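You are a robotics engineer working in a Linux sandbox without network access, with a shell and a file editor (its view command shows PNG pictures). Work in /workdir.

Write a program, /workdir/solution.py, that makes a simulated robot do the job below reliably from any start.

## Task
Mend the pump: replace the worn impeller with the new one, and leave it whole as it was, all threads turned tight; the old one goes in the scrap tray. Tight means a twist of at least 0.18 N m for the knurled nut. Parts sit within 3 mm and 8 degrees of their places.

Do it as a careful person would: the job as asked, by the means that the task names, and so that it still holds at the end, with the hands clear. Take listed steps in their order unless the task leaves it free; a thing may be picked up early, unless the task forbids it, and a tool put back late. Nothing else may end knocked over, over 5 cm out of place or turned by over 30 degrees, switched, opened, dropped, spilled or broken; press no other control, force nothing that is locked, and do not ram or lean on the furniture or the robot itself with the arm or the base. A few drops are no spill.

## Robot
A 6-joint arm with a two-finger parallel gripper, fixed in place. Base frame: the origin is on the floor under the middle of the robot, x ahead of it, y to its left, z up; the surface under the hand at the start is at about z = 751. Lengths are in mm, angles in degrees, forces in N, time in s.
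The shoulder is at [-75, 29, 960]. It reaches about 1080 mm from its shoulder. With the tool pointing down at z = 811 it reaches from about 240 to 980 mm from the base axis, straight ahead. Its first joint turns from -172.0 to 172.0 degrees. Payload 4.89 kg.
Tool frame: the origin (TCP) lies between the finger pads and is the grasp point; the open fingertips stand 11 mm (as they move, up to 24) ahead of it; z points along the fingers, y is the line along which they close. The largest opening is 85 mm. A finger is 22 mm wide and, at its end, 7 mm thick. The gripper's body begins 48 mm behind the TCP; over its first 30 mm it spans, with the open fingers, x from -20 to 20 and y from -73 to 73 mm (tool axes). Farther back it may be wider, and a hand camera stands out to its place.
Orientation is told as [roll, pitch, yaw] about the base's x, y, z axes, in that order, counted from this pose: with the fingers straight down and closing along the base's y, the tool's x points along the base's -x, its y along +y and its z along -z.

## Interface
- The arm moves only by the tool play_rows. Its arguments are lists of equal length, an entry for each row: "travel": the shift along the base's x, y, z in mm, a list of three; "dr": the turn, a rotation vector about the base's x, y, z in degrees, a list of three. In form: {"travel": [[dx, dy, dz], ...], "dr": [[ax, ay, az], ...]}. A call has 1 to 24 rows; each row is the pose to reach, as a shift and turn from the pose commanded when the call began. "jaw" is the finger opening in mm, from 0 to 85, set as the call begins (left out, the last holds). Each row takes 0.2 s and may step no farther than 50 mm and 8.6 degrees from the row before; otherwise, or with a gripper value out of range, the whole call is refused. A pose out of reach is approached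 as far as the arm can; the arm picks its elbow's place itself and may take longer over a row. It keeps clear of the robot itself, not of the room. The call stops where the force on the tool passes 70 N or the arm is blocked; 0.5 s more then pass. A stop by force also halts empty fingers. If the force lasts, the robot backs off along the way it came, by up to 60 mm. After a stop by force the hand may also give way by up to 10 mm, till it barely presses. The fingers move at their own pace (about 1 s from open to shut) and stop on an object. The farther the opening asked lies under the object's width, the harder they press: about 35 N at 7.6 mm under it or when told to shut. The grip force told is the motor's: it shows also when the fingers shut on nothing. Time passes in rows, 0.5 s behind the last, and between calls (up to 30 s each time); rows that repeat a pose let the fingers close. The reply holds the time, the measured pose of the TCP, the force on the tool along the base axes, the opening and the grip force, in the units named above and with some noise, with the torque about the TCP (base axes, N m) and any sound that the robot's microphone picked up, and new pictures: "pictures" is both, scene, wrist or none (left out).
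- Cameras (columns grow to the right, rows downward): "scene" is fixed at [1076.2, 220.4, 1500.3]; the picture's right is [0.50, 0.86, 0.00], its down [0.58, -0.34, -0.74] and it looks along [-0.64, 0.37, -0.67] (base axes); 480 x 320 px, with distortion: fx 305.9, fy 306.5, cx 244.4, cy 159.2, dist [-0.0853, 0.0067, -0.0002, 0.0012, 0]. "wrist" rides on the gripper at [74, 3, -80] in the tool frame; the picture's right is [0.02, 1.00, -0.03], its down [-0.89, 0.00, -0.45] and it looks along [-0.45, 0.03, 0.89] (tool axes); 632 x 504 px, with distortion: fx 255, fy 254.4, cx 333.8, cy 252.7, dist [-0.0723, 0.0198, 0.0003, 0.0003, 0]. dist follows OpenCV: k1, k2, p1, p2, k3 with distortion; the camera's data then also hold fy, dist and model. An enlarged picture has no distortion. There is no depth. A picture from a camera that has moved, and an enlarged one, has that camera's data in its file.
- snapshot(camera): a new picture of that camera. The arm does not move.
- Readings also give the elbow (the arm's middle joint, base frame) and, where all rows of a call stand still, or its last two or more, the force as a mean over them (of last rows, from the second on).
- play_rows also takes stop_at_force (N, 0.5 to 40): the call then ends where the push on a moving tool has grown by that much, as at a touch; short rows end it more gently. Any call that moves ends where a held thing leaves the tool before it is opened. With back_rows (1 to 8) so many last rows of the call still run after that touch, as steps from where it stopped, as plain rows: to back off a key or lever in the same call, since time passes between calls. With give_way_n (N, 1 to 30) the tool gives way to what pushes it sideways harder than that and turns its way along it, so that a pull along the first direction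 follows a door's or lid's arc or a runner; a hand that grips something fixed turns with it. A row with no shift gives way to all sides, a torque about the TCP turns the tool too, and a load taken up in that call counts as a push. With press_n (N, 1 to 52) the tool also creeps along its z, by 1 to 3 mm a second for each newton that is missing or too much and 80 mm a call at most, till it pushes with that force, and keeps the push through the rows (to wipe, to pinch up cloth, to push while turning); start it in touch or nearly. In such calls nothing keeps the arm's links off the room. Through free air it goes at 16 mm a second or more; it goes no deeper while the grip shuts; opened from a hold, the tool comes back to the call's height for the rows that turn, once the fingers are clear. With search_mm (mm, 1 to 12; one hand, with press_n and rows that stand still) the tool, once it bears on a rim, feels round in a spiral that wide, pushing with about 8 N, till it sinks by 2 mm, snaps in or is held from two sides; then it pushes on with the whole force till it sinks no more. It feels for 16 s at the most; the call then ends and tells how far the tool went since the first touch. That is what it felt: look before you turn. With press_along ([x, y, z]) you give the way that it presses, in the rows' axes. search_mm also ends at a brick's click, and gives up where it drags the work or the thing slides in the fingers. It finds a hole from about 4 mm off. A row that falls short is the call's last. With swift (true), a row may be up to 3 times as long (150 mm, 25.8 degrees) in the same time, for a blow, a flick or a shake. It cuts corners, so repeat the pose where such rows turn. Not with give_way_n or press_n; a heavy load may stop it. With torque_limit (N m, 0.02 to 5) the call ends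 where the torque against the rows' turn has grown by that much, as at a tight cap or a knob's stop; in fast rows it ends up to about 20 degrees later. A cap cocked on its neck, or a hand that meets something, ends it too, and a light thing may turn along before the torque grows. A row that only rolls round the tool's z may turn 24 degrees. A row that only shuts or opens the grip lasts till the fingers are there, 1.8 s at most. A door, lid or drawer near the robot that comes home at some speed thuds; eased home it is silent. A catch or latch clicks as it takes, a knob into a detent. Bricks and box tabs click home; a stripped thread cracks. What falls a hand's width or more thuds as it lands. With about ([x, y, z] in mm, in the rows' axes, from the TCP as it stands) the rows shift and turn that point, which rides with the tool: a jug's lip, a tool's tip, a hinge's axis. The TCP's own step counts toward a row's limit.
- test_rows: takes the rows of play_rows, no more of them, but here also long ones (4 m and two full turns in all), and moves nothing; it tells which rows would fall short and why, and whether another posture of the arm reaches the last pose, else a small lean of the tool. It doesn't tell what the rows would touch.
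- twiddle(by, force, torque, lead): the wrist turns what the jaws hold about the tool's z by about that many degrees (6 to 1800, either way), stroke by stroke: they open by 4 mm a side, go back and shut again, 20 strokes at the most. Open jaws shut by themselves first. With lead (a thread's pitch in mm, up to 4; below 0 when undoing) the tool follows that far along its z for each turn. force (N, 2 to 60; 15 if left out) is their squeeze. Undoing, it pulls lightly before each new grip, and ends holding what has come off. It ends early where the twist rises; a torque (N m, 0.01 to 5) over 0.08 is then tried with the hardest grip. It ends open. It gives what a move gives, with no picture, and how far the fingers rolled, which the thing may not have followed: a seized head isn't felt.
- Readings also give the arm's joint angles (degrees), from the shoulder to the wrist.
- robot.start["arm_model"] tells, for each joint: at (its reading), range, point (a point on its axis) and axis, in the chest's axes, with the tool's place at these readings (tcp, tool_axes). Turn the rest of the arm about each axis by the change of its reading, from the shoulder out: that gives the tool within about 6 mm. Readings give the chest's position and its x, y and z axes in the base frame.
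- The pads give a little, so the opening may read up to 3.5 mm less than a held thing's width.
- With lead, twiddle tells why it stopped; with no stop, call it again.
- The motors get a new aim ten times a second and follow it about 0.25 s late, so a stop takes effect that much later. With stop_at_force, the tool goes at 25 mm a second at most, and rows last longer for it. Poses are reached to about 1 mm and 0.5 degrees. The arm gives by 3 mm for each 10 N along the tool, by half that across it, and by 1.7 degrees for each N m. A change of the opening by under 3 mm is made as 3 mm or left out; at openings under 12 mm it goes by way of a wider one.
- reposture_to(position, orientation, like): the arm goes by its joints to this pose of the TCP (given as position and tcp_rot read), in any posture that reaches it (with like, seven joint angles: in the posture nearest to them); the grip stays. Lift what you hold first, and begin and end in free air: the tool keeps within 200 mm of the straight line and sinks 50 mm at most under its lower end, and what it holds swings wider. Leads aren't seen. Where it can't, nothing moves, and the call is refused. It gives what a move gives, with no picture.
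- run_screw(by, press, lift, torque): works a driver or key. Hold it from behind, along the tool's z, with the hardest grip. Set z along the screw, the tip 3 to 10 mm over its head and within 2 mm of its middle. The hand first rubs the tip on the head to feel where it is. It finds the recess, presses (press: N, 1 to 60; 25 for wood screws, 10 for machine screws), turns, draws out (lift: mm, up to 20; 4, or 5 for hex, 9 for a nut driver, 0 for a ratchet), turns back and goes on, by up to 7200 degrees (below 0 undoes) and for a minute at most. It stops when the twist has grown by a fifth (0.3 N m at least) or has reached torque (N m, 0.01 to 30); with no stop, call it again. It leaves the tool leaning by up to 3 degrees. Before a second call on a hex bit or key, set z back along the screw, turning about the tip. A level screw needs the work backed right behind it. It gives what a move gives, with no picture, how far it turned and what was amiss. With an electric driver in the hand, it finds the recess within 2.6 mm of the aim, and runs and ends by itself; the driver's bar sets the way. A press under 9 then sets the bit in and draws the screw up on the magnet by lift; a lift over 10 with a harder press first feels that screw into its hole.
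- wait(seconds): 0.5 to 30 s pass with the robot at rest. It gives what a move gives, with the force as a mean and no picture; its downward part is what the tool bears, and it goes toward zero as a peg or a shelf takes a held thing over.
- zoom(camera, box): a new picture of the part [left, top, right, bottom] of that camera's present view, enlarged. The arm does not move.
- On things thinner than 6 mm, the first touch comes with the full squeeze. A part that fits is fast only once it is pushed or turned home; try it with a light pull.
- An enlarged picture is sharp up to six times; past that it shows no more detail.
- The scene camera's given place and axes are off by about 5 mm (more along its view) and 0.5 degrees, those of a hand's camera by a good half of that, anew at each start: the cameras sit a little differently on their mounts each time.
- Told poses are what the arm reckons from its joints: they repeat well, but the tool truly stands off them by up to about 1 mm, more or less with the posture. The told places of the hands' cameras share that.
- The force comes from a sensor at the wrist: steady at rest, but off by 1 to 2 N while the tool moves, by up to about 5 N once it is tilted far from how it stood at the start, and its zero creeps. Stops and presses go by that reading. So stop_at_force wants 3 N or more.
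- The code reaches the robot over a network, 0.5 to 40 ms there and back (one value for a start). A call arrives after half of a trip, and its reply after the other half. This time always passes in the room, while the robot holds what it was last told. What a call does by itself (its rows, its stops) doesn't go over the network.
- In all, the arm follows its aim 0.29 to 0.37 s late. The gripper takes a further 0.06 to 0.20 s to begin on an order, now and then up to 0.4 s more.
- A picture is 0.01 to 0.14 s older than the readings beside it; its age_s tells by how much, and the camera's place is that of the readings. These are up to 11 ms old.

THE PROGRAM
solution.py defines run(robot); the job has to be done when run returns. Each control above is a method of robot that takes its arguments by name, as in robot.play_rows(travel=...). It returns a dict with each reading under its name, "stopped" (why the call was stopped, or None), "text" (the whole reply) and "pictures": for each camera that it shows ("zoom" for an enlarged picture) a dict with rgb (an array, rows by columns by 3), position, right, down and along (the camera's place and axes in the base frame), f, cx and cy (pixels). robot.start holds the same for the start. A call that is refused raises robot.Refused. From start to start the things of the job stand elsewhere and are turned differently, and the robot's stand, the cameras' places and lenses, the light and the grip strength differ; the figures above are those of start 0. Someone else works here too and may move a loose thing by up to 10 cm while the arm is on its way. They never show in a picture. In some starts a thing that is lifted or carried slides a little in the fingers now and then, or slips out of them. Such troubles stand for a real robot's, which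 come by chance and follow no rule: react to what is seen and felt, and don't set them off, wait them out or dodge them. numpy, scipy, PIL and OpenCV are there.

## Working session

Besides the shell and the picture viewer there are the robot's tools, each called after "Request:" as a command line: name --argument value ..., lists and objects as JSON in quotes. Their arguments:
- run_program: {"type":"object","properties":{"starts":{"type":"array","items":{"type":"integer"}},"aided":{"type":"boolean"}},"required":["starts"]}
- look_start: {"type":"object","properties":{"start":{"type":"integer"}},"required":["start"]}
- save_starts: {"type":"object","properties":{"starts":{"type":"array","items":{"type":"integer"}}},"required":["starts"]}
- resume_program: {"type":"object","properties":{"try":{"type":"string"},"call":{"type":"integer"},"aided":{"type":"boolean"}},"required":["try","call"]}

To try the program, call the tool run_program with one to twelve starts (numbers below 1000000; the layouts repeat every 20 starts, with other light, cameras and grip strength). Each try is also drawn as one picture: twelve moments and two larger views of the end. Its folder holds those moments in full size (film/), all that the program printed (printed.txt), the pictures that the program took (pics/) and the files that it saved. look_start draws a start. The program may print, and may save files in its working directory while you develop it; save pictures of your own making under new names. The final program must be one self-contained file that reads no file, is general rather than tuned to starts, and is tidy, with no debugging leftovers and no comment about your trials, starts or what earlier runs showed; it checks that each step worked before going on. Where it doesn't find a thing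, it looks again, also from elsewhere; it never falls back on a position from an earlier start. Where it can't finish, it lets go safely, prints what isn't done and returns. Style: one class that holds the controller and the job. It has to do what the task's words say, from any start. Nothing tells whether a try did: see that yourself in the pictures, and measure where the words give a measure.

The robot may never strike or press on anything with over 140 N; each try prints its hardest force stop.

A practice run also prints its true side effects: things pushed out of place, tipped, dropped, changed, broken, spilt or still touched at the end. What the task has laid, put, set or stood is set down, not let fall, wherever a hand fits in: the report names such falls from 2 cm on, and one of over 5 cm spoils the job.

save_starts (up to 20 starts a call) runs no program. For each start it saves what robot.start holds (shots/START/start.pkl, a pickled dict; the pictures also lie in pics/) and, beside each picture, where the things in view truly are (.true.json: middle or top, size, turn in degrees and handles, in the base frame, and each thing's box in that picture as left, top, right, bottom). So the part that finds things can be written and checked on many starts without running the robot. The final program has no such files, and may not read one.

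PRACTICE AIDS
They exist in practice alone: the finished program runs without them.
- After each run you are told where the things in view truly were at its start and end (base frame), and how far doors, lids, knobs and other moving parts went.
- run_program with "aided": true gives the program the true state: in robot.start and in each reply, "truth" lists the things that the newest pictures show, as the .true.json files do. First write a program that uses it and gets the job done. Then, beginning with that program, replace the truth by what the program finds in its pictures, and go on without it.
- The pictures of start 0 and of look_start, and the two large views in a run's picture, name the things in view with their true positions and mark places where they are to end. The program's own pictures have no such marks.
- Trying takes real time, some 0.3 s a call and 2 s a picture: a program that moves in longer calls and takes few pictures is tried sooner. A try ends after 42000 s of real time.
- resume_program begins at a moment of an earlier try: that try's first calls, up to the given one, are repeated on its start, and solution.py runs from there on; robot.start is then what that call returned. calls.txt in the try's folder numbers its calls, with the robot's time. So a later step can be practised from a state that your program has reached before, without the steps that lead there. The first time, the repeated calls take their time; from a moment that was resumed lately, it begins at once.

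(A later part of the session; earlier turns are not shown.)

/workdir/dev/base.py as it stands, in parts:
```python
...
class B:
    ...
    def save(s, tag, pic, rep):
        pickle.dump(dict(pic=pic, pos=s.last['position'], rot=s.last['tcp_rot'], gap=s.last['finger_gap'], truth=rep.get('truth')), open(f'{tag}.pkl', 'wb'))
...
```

Request:
run_program --starts '[226,196,180,191,184,169,179,172,173,174,177,183]'

```text
start 226: the program ran to its end; ended at 1011 s after 637 calls; force stops 0; side effects: none; picture: runs/031_start226/film.png
truly, at the start (base frame, mm): new impeller middle [656.0, -292.0, 777.0], turned -40.0 degrees; intake cover middle [620.0, -60.0, 897.0], turned -94.0 degrees; knurled nut middle [676.0, -64.0, 896.0], turned -94.0 degrees; knurled nut middle [581.0, 0.0, 897.0], turned -97.0 degrees; knurled nut middle [572.0, -114.0, 896.0], turned -94.0 degrees; scrap top [588.0, 94.0, 765.0], turned -161.0 degrees
truly, at the end (base frame, mm): intake cover middle [622.0, -60.0, 897.0], turned -94.0 degrees; knurled nut middle [676.0, -64.0, 896.0], turned 150.0 degrees; knurled nut middle [582.0, 1.0, 896.0], turned -163.0 degrees; knurled nut middle [573.0, -113.0, 896.0], turned 143.0 degrees; worn impeller middle [591.0, 93.0, 780.0], turned -45.0 degrees; scrap top [588.0, 95.0, 765.0], turned -161.0 degrees; spare sump pump middle [617.0, -81.0, 832.0], turned -95.0 degrees; scrap tray middle [588.0, 95.0, 771.0], turned -161.0 degrees; pump work board middle [616.0, -78.0, 756.0], turned -85.0 degrees; sump pump leaflet middle [869.0, -122.0, 884.0], turned -83.0 degrees
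fit the new impeller: the new impeller slipped out of the fingers
The pump is mended.

start 196: the program ran to its end; ended at 981 s after 605 calls; force stops 0; side effects: none; picture: runs/031_start196/film.png
truly, at the start (base frame, mm): new impeller middle [596.0, -397.0, 768.0], turned -92.0 degrees; intake cover middle [614.0, -160.0, 884.0], turned -77.0 degrees; knurled nut middle [666.0, -148.0, 883.0], turned -77.0 degrees; knurled nut middle [561.0, -115.0, 884.0], turned 30.0 degrees; knurled nut middle [586.0, -223.0, 883.0], turned 51.0 degrees; scrap top [604.0, -7.0, 757.0], turned -167.0 degrees
truly, at the end (base frame, mm): intake cover middle [613.0, -161.0, 884.0], turned -77.0 degrees; knurled nut middle [665.0, -149.0, 883.0], turned -119.0 degrees; knurled nut middle [560.0, -116.0, 883.0], turned 46.0 degrees; knurled nut middle [584.0, -224.0, 883.0], turned 50.0 degrees; worn impeller middle [605.0, -8.0, 772.0], turned -55.0 degrees; scrap top [603.0, -7.0, 757.0], turned -167.0 degrees; spare sump pump middle [616.0, -181.0, 822.0], turned -77.0 degrees; scrap tray middle [603.0, -7.0, 765.0], turned -167.0 degrees; sump pump leaflet middle [866.0, -160.0, 876.0], turned -88.0 degrees; pump work board middle [631.0, -177.0, 748.0], turned -84.0 degrees
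The pump is mended.

start 180: the program ran to its end; ended at 1024 s after 641 calls; force stops 0; side effects: none; picture: runs/031_start180/film.png
truly, at the start (base frame, mm): new impeller middle [770.0, 536.0, 774.0], turned 128.0 degrees; intake cover middle [581.0, 623.0, 884.0], turned -13.0 degrees; knurled nut middle [592.0, 673.0, 883.0], turned 173.0 degrees; knurled nut middle [521.0, 596.0, 883.0], turned 60.0 degrees; knurled nut middle [623.0, 573.0, 883.0], turned -31.0 degrees; scrap top [392.0, 569.0, 763.0], turned 46.0 degrees; scrap tray middle [392.0, 569.0, 770.0], turned 46.0 degrees
truly, at the end (base frame, mm): intake cover middle [581.0, 624.0, 884.0], turned -12.0 degrees; knurled nut middle [591.0, 673.0, 882.0], turned 168.0 degrees; knurled nut middle [521.0, 595.0, 882.0], turned 61.0 degrees; knurled nut middle [623.0, 574.0, 882.0], turned -77.0 degrees; worn impeller middle [392.0, 570.0, 778.0], turned -1.0 degrees; scrap top [393.0, 569.0, 763.0], turned 46.0 degrees; spare sump pump middle [599.0, 618.0, 825.0], turned -12.0 degrees; scrap tray middle [393.0, 569.0, 770.0], turned 46.0 degrees; pump work board middle [568.0, 623.0, 755.0], turned -2.0 degrees; sump pump leaflet middle [546.0, 846.0, 884.0], turned 2.0 degrees
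The pump is mended.

start 191: the program ran to its end; ended at 1029 s after 622 calls; force stops 0; side effects: none; picture: runs/031_start191/film.png
truly, at the start (base frame, mm): new impeller middle [578.0, 620.0, 764.0], turned -1.0 degrees; intake cover middle [357.0, 594.0, 872.0], turned 25.0 degrees; knurled nut middle [336.0, 639.0, 872.0], turned -108.0 degrees; knurled nut middle [328.0, 537.0, 871.0], turned 25.0 degrees; knurled nut middle [420.0, 580.0, 871.0], turned 3.0 degrees; scrap top [208.0, 514.0, 754.0], turned -166.0 degrees
truly, at the end (base frame, mm): intake cover middle [358.0, 591.0, 872.0], turned 24.0 degrees; knurled nut middle [338.0, 637.0, 871.0], turned -9.0 degrees; knurled nut middle [328.0, 535.0, 871.0], turned 76.0 degrees; knurled nut middle [421.0, 577.0, 871.0], turned 116.0 degrees; worn impeller middle [209.0, 516.0, 768.0], turned 15.0 degrees; scrap top [208.0, 513.0, 754.0], turned -167.0 degrees; spare sump pump middle [377.0, 598.0, 814.0], turned 24.0 degrees; scrap tray middle [208.0, 513.0, 762.0], turned -167.0 degrees; pump work board middle [376.0, 599.0, 745.0], turned 6.0 degrees; sump pump leaflet middle [276.0, 823.0, 874.0], turned 14.0 degrees
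take off nut 2: the second nut slipped out of the fingers
The pump is mended.

start 184: the program ran to its end; ended at 947 s after 621 calls; force stops 0; side effects: none; picture: runs/031_start184/film.png
truly, at the start (base frame, mm): new impeller middle [612.0, -611.0, 781.0], turned 178.0 degrees; intake cover middle [643.0, -367.0, 897.0], turned -84.0 degrees; knurled nut middle [696.0, -361.0, 896.0], turned -84.0 degrees; knurled nut middle [595.0, -317.0, 897.0], turned -129.0 degrees; knurled nut middle [607.0, -427.0, 896.0], turned -84.0 degrees; scrap top [634.0, -203.0, 770.0], turned -123.0 degrees; spare sump pump middle [643.0, -388.0, 835.0], turned -84.0 degrees
truly, at the end (base frame, mm): intake cover middle [643.0, -367.0, 897.0], turned -84.0 degrees; knurled nut middle [696.0, -362.0, 896.0], turned 104.0 degrees; knurled nut middle [595.0, -317.0, 896.0], turned 99.0 degrees; knurled nut middle [607.0, -427.0, 896.0], turned 99.0 degrees; worn impeller middle [635.0, -203.0, 785.0], turned -120.0 degrees; scrap top [634.0, -203.0, 770.0], turned -123.0 degrees; spare sump pump middle [643.0, -388.0, 835.0], turned -84.0 degrees; scrap tray middle [634.0, -203.0, 777.0], turned -123.0 degrees; pump work board middle [651.0, -360.0, 761.0], turned -84.0 degrees; sump pump leaflet middle [904.0, -372.0, 889.0], turned -72.0 degrees
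The pump is mended.

start 169: the program ran to its end; ended at 961 s after 629 calls; force stops 0; side effects: none; picture: runs/031_start169/film.png
truly, at the start (base frame, mm): new impeller middle [52.0, -861.0, 771.0], turned -4.0 degrees; intake cover middle [217.0, -728.0, 889.0], turned -128.0 degrees; knurled nut middle [259.0, -761.0, 889.0], turned 170.0 degrees; knurled nut middle [217.0, -657.0, 887.0], turned -128.0 degrees; knurled nut middle [148.0, -746.0, 887.0], turned -128.0 degrees; scrap top [325.0, -567.0, 759.0], turned -33.0 degrees; spare sump pump middle [202.0, -743.0, 825.0], turned -128.0 degrees
truly, at the end (base frame, mm): intake cover middle [214.0, -727.0, 888.0], turned -128.0 degrees; knurled nut middle [257.0, -760.0, 887.0], turned -87.0 degrees; knurled nut middle [215.0, -656.0, 887.0], turned -90.0 degrees; knurled nut middle [146.0, -745.0, 887.0], turned -87.0 degrees; worn impeller middle [323.0, -568.0, 775.0], turned -120.0 degrees; scrap top [324.0, -567.0, 759.0], turned -33.0 degrees; spare sump pump middle [200.0, -742.0, 825.0], turned -128.0 degrees; scrap tray middle [324.0, -567.0, 766.0], turned -33.0 degrees; sump pump leaflet middle [427.0, -851.0, 879.0], turned -120.0 degrees; pump work board middle [227.0, -720.0, 751.0], turned -129.0 degrees
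The pump is mended.

start 179: the program ran to its end; ended at 1026 s after 653 calls; force stops 0; side effects: none; picture: runs/031_start179/film.png
truly, at the start (base frame, mm): new impeller middle [837.0, 215.0, 773.0], turned -123.0 degrees; intake cover middle [722.0, 354.0, 891.0], turned -32.0 degrees; knurled nut middle [751.0, 400.0, 890.0], turned 137.0 degrees; knurled nut middle [652.0, 348.0, 891.0], turned 59.0 degrees; knurled nut middle [746.0, 288.0, 889.0], turned -32.0 degrees; scrap top [600.0, 473.0, 761.0], turned 44.0 degrees
truly, at the end (base frame, mm): intake cover middle [724.0, 353.0, 891.0], turned -33.0 degrees; knurled nut middle [754.0, 399.0, 889.0], turned 107.0 degrees; knurled nut middle [654.0, 349.0, 889.0], turned 110.0 degrees; knurled nut middle [747.0, 287.0, 889.0], turned -32.0 degrees; worn impeller middle [601.0, 472.0, 777.0], turned -14.0 degrees; scrap top [600.0, 473.0, 761.0], turned 44.0 degrees; spare sump pump middle [740.0, 340.0, 827.0], turned -34.0 degrees; scrap tray middle [600.0, 473.0, 768.0], turned 44.0 degrees; pump work board middle [745.0, 350.0, 753.0], turned -44.0 degrees; sump pump leaflet middle [932.0, 505.0, 881.0], turned -44.0 degrees
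screw on nut 1: the first nut slipped out of the fingers
The pump is mended.

start 172: the program ran to its end; ended at 1114 s after 697 calls; force stops 0; side effects: none; picture: runs/031_start172/film.png
truly, at the start (base frame, mm): new impeller middle [730.0, 565.0, 779.0], turned -3.0 degrees; intake cover middle [485.0, 630.0, 891.0], turned 17.0 degrees; knurled nut middle [471.0, 680.0, 890.0], turned 17.0 degrees; knurled nut middle [446.0, 576.0, 890.0], turned 17.0 degrees; knurled nut middle [548.0, 607.0, 891.0], turned -10.0 degrees; scrap top [344.0, 591.0, 769.0], turned -63.0 degrees
truly, at the end (base frame, mm): intake cover middle [488.0, 630.0, 891.0], turned 16.0 degrees; knurled nut middle [474.0, 680.0, 890.0], turned -61.0 degrees; knurled nut middle [448.0, 577.0, 890.0], turned -66.0 degrees; knurled nut middle [550.0, 605.0, 890.0], turned 32.0 degrees; worn impeller middle [346.0, 592.0, 783.0], turned 30.0 degrees; scrap top [345.0, 591.0, 769.0], turned -63.0 degrees; spare sump pump middle [508.0, 633.0, 831.0], turned 16.0 degrees; scrap tray middle [345.0, 591.0, 776.0], turned -63.0 degrees; pump work board middle [509.0, 623.0, 761.0], turned 5.0 degrees; sump pump leaflet middle [486.0, 872.0, 889.0], turned 6.0 degrees
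screw on nut 3: the third nut is no longer where it was seen
The pump is mended.

start 173: the program ran to its end; ended at 981 s after 620 calls; force stops 0; side effects: none; picture: runs/031_start173/film.png
truly, at the start (base frame, mm): new impeller middle [708.0, 723.0, 775.0], turned -123.0 degrees; intake cover middle [468.0, 671.0, 896.0], turned 20.0 degrees; knurled nut middle [449.0, 723.0, 894.0], turned 20.0 degrees; knurled nut middle [429.0, 610.0, 894.0], turned 20.0 degrees; knurled nut middle [536.0, 649.0, 894.0], turned 20.0 degrees; scrap top [326.0, 649.0, 764.0], turned -74.0 degrees
truly, at the end (base frame, mm): intake cover middle [468.0, 672.0, 896.0], turned 20.0 degrees; knurled nut middle [449.0, 724.0, 894.0], turned 18.0 degrees; knurled nut middle [429.0, 611.0, 894.0], turned 28.0 degrees; knurled nut middle [537.0, 650.0, 894.0], turned 21.0 degrees; worn impeller middle [327.0, 648.0, 779.0], turned 15.0 degrees; scrap top [326.0, 649.0, 764.0], turned -74.0 degrees; spare sump pump middle [489.0, 677.0, 831.0], turned 20.0 degrees; scrap tray middle [326.0, 649.0, 771.0], turned -74.0 degrees; sump pump leaflet middle [438.0, 904.0, 883.0], turned -1.0 degrees; pump work board middle [485.0, 658.0, 755.0], turned 3.0 degrees
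The pump is mended.

start 174: the program ran to its end; ended at 938 s after 618 calls; force stops 0; side effects: none; picture: runs/031_start174/film.png
truly, at the start (base frame, mm): new impeller middle [658.0, 572.0, 781.0], turned -81.0 degrees; intake cover middle [472.0, 563.0, 890.0], turned 1.0 degrees; knurled nut middle [471.0, 613.0, 888.0], turned 1.0 degrees; knurled nut middle [421.0, 522.0, 889.0], turned 114.0 degrees; knurled nut middle [525.0, 525.0, 890.0], turned -146.0 degrees; scrap top [312.0, 557.0, 770.0], turned 10.0 degrees; spare sump pump middle [491.0, 561.0, 831.0], turned 1.0 degrees; scrap tray middle [312.0, 557.0, 777.0], turned 10.0 degrees
truly, at the end (base frame, mm): intake cover middle [473.0, 566.0, 890.0], turned 0.0 degrees; knurled nut middle [472.0, 615.0, 888.0], turned 123.0 degrees; knurled nut middle [421.0, 526.0, 888.0], turned -134.0 degrees; knurled nut middle [524.0, 526.0, 888.0], turned 35.0 degrees; worn impeller middle [310.0, 558.0, 785.0], turned 15.0 degrees; scrap top [312.0, 558.0, 770.0], turned 10.0 degrees; spare sump pump middle [492.0, 563.0, 831.0], turned 0.0 degrees; scrap tray middle [312.0, 558.0, 777.0], turned 10.0 degrees; sump pump leaflet middle [488.0, 788.0, 891.0], turned 3.0 degrees; pump work board middle [488.0, 572.0, 762.0], turned 2.0 degrees
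The pump is mended.

start 177: the program ran to its end; ended at 1004 s after 627 calls; force stops 0; side effects: none; picture: runs/031_start177/film.png
truly, at the start (base frame, mm): new impeller middle [889.0, 500.0, 777.0], turned -21.0 degrees; intake cover middle [649.0, 545.0, 887.0], turned -18.0 degrees; knurled nut middle [665.0, 593.0, 886.0], turned 128.0 degrees; knurled nut middle [587.0, 523.0, 886.0], turned -18.0 degrees; knurled nut middle [686.0, 491.0, 887.0], turned 158.0 degrees; scrap top [476.0, 536.0, 767.0], turned 6.0 degrees
truly, at the end (base frame, mm): intake cover middle [650.0, 548.0, 887.0], turned -19.0 degrees; knurled nut middle [667.0, 595.0, 886.0], turned -1.0 degrees; knurled nut middle [587.0, 527.0, 886.0], turned -175.0 degrees; knurled nut middle [686.0, 492.0, 886.0], turned 121.0 degrees; worn impeller middle [477.0, 536.0, 781.0], turned 1.0 degrees; scrap top [476.0, 537.0, 767.0], turned 6.0 degrees; spare sump pump middle [668.0, 539.0, 828.0], turned -20.0 degrees; sump pump leaflet middle [582.0, 759.0, 887.0], turned -1.0 degrees; scrap tray middle [476.0, 537.0, 773.0], turned 6.0 degrees; pump work board middle [636.0, 525.0, 758.0], turned -6.0 degrees
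The pump is mended.

start 183: the program ran to its end; ended at 1029 s after 641 calls; force stops 0; side effects: none; picture: runs/031_start183/film.png
truly, at the start (base frame, mm): new impeller middle [688.0, 646.0, 781.0], turned 90.0 degrees; intake cover middle [501.0, 636.0, 905.0], turned 16.0 degrees; knurled nut middle [485.0, 691.0, 905.0], turned 119.0 degrees; knurled nut middle [457.0, 576.0, 905.0], turned 127.0 degrees; knurled nut middle [570.0, 610.0, 905.0], turned 151.0 degrees; scrap top [346.0, 625.0, 769.0], turned 3.0 degrees; spare sump pump middle [523.0, 640.0, 838.0], turned 16.0 degrees; scrap tray middle [346.0, 625.0, 776.0], turned 3.0 degrees
truly, at the end (base frame, mm): intake cover middle [502.0, 638.0, 905.0], turned 16.0 degrees; knurled nut middle [486.0, 692.0, 904.0], turned 47.0 degrees; knurled nut middle [457.0, 578.0, 904.0], turned 78.0 degrees; knurled nut middle [571.0, 610.0, 904.0], turned 90.0 degrees; worn impeller middle [347.0, 627.0, 785.0], turned 15.0 degrees; scrap top [347.0, 626.0, 769.0], turned 2.0 degrees; spare sump pump middle [524.0, 641.0, 838.0], turned 16.0 degrees; scrap tray middle [347.0, 626.0, 776.0], turned 2.0 degrees; sump pump leaflet middle [487.0, 856.0, 889.0], turned 3.0 degrees; pump work board middle [522.0, 636.0, 761.0], turned 6.0 degrees
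put the cover back: the cover is no longer where it was seen
The pump is mended.
```

View /workdir/runs/031_start226/film.png

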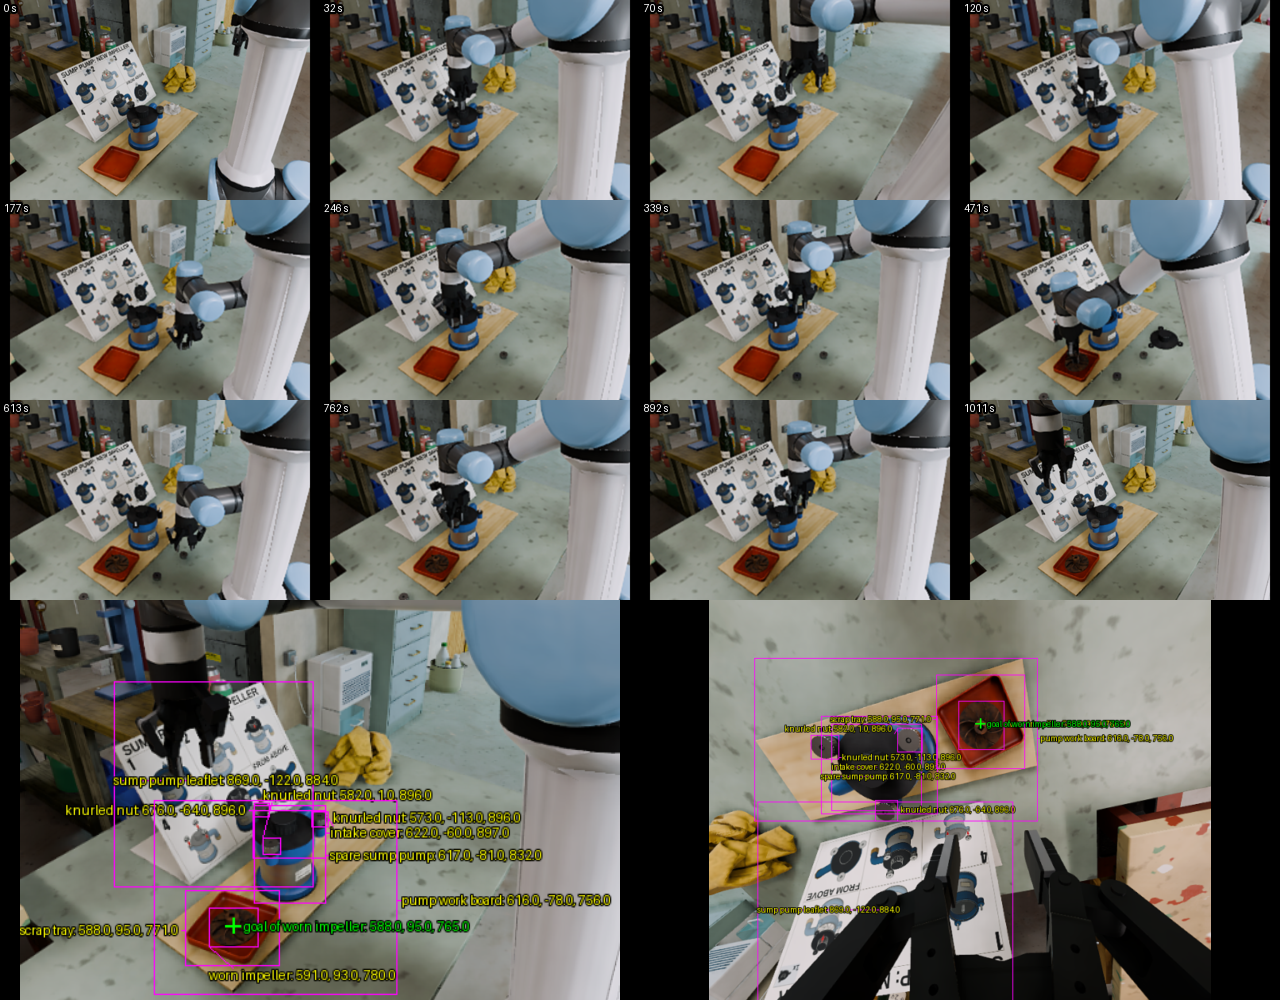

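```bash
cd /workdir && wc -l solution.py && python -m py_compile solution.py && grep -n -i -E "truth|open\(|pickle|imwrite|debug|start [0-9]|TODO" solution.py | head; cat runs/031_start226/printed.txt | tail -30
```

```text
1757 solution.py
fit the new impeller: the new impeller slipped out of the fingers
The pump is mended.
```

```bash
cd /workdir && ls runs/031_start226 runs/031_start226/film | head -50; ls dev | head -80; grep -n -i "tray" solution.py | head -80
```

```text
runs/031_start226:
calls.txt
film
film.png
pics
printed.txt
solution.py

runs/031_start226/film:
00_0s.png
01_32s.png
02_70s.png
03_120s.png
04_177s.png
05_246s.png
06_339s.png
07_471s.png
08_613s.png
09_762s.png
10_892s.png
11_1011s.png
base.py
build.sh
cal.pkl
coarse.py
drop1.py
ed.py
ev.sh
fake.py
flip.py
geo1.py
geo2.py
geo3.py
gleval.py
gleval2.py
glset.pkl
glset.py
glset2.pkl
gripstat.py
inject.py
inject2.py
lib.py
margins.py
mkset.py
mont.py
movestat.py
nutstat.py
pix.py
poses011.pkl
probe.py
probe_body.py
reach.py
replay.py
set013.pkl
set014.pkl
set017.pkl
set018.pkl
shaftstat.py
shares.py
spots.py
spots_all.py
src_v1
src_v2
src_v3
src_v4
src_v5
src_v6
t1.py
t10.py
t11.py
t12.py
t13.py
t14.py
t15.py
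t16.py
t2.py
t3.py
t4.py
t5.py
t6.py
t7.py
t8.py
t9.py
tightstat.py
turns.py
unused.py
wrap.py
4:into the scrap tray, the new one is pressed onto the square shaft, and cover and nuts go back on.
127:ROUGH_TABLE_HEIGHT, BOARD_THICKNESS, TRAY_FLOOR, TRAY_RIM = 751.0, 9.0, 4.0, 22.0
282:                           depth=depth, pose=None, on_pump=True, astray=False, lift=0.0, failed_grips=[])
287:    part.astray = not part.on_pump
663:def red_tray(view, centre):
664:    """The tray's rim (its middle, width and corners): a red square band in the level plane round centre."""
668:    tray, best = None, 0.5
676:            tray = SimpleNamespace(middle=middle, width=width, corners=corners)
677:    return tray
719:        self.pump = self.seat = self.tray = None
862:                if part.astray and part.pose is not None and part is not self.held]
863:        hang = self.held.radius if self.held and self.held.astray else 0
988:        self.new.on_pump, self.new.astray = False, True
1116:                if other.kind == part.kind and other.pose is not None and not other.astray]
1164:    def find_tray(self):
1165:        """Finds the scrap tray and measures it from above. Returns the middle of its floor."""
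1168:        rim = self.table + BOARD_THICKNESS + TRAY_RIM
1169:        for place in ([] if self.tray is None else [self.tray.middle]) + around:
1172:                tray = red_tray(self.look(), np.append(place[:2], rim))
1173:                if tray is None:
1175:                if level_distance(tray.middle, place) < 15:
1176:                    self.tray = tray
1177:                    return tray.middle + (TRAY_FLOOR - TRAY_RIM) * UP
1178:                place = tray.middle
1179:        raise RuntimeError("the scrap tray is nowhere to be seen")
1194:        if self.tray is not None:
1196:                       for x, y, z in line(self.tray.corners[i - 1], self.tray.corners[i], 8)[0]]
1249:        if part.kind == "nut" and part.astray:
1276:        if part.astray:
1322:                part.on_pump, part.astray = True, False
1346:        pose = levelled(pointing_down(spot, yaw, lean) @ self.in_hand, 3 if part.astray else 10)
1357:        if not part.astray:
1364:        if not part.astray and self.tool[2, 3] > goal[2, 3] + 4:
1367:        if self.tool[2, 3] > goal[2, 3] + (14 if part.astray else 4):
1372:        part.astray = pose is None or tilt_of(pose) > 12
1373:        if not part.astray:
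1408:        """Tells whether a part stands upright on the table or the board, away from the pump and outside the tray."""
1412:                and level_distance(place, self.find_tray()) > 0.7 * self.tray.width)
1415:        """Sees to it that a stray part stands clear; one that lies is turned up in stages."""
1420:                    part.astray = False
1427:            if not part.astray:
1434:            if part.astray:
1612:        """Sees to it that the worn impeller stands in the tray, wherever it is now."""
1619:        self.set_down(self.find_tray(), self.table + TRAY_FLOOR)
1621:            raise RuntimeError("the worn impeller is not in the tray")
1624:        """Looks whether the worn impeller stands on the tray's floor."""
1625:        floor = self.find_tray()
1626:        room = self.tray.width / 2 - self.worn.radius
1630:        self.worn.pose, self.worn.astray = pose, False
1707:                ("find the new impeller and the tray", self.find_tray),
1710:                ("put the worn impeller in the tray", self.scrap_worn_impeller),
1715:                ("see that the worn impeller is still in the tray", self.scrap_worn_impeller)]
1718:        """Gathers any stray parts and does a step, again if it goes wrong. Tells whether it was done."""
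1722:                    if part.astray:
```

```bash
cd /workdir && python - <<'E'
from PIL import Image, ImageDraw
import glob
fs = sorted(glob.glob('runs/031_start*/film.png'))
for k in range(2):
    M = Image.new('RGB', (1280, 1200))
    for i, f in enumerate(fs[k*6:k*6+6]):
        im = Image.open(f).convert('RGB').crop((0, 600, 640, 1000))
        ImageDraw.Draw(im).text((2, 2), f.split('/')[1], fill=(255, 255, 255))
        M.paste(im, ((i % 2) * 640, (i // 2) * 400))
    M.save(f'/tmp/ends{k}.png')
print(len(fs))
E
cmp solution.py runs/031_start226/solution.py && echo same
```

```text
12
same
```

View /tmp/ends0.png

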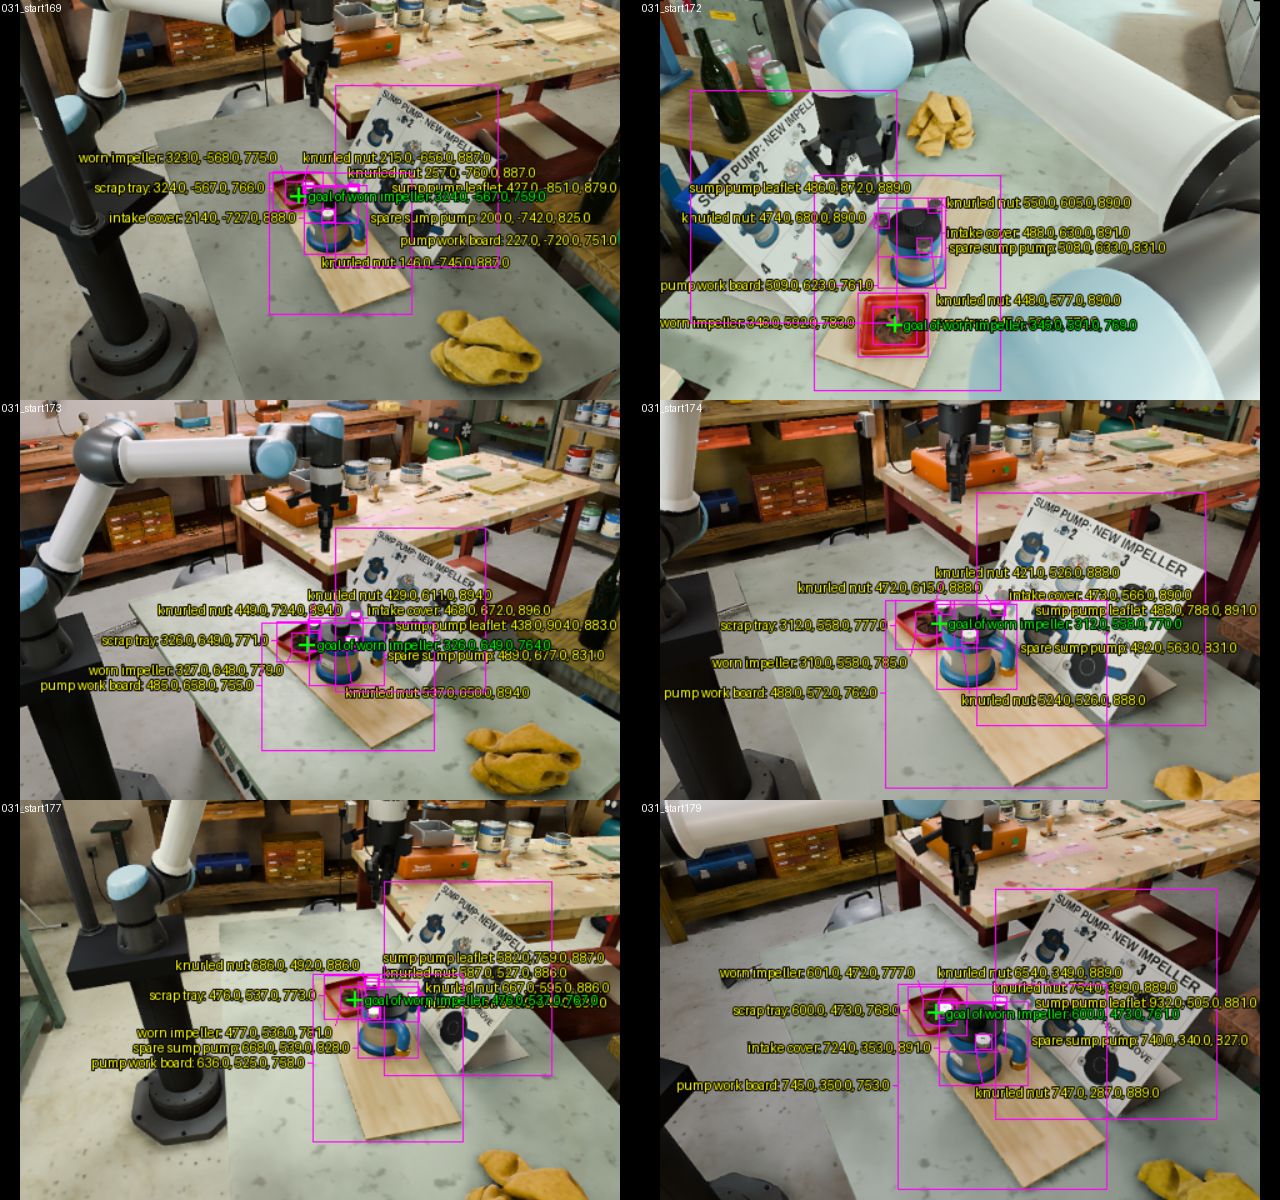

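View /tmp/ends1.png

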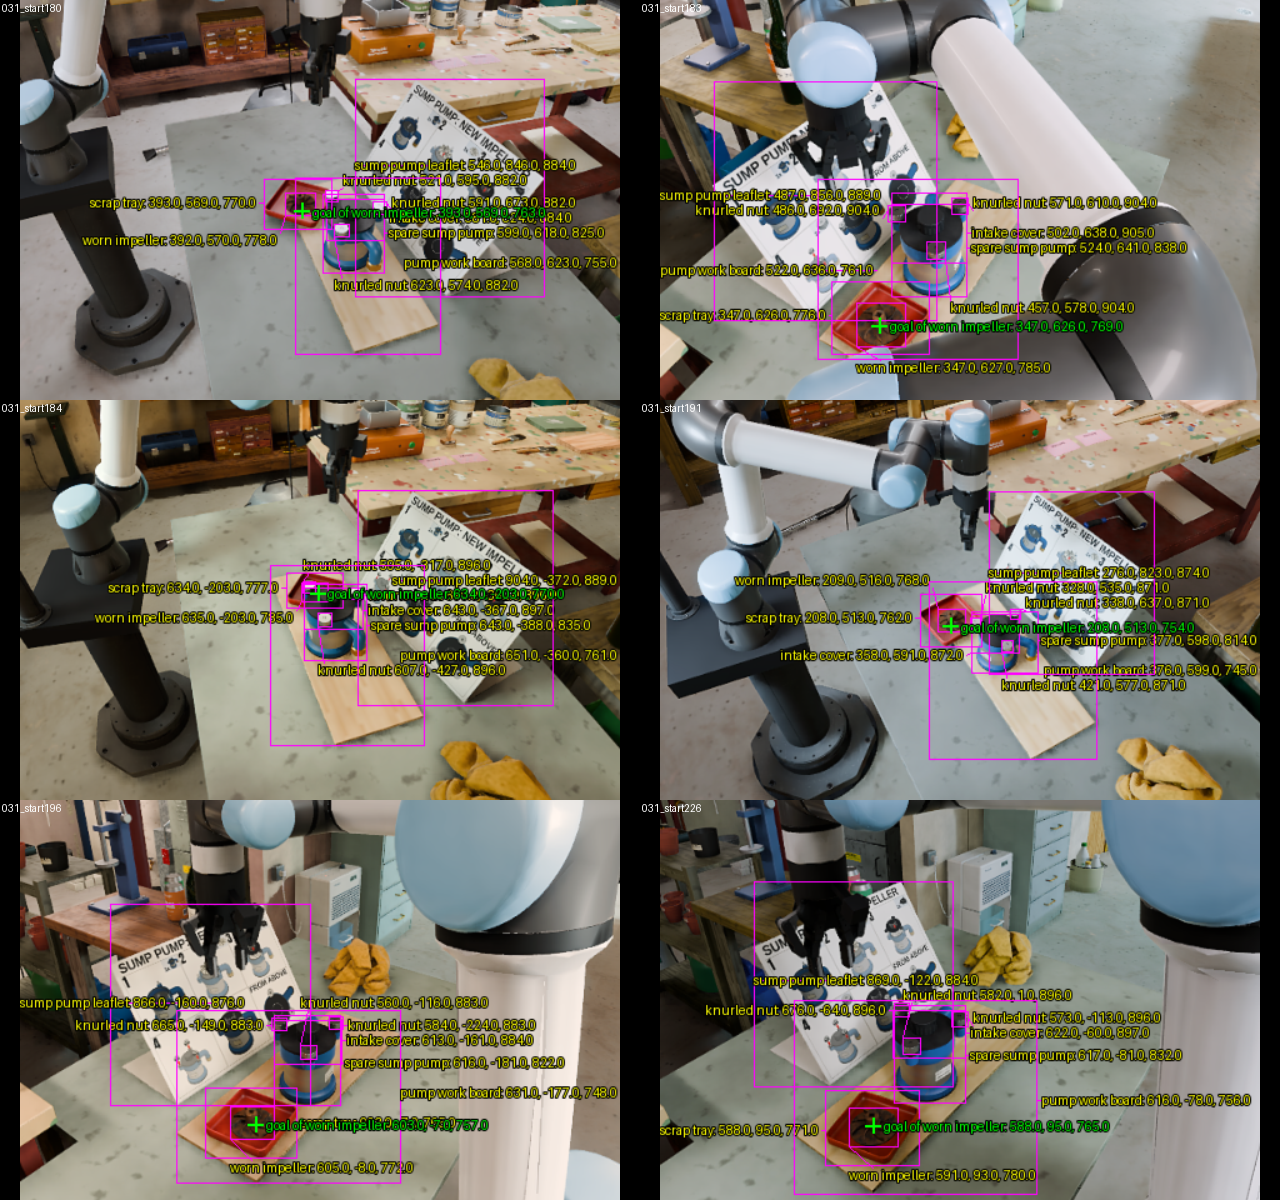

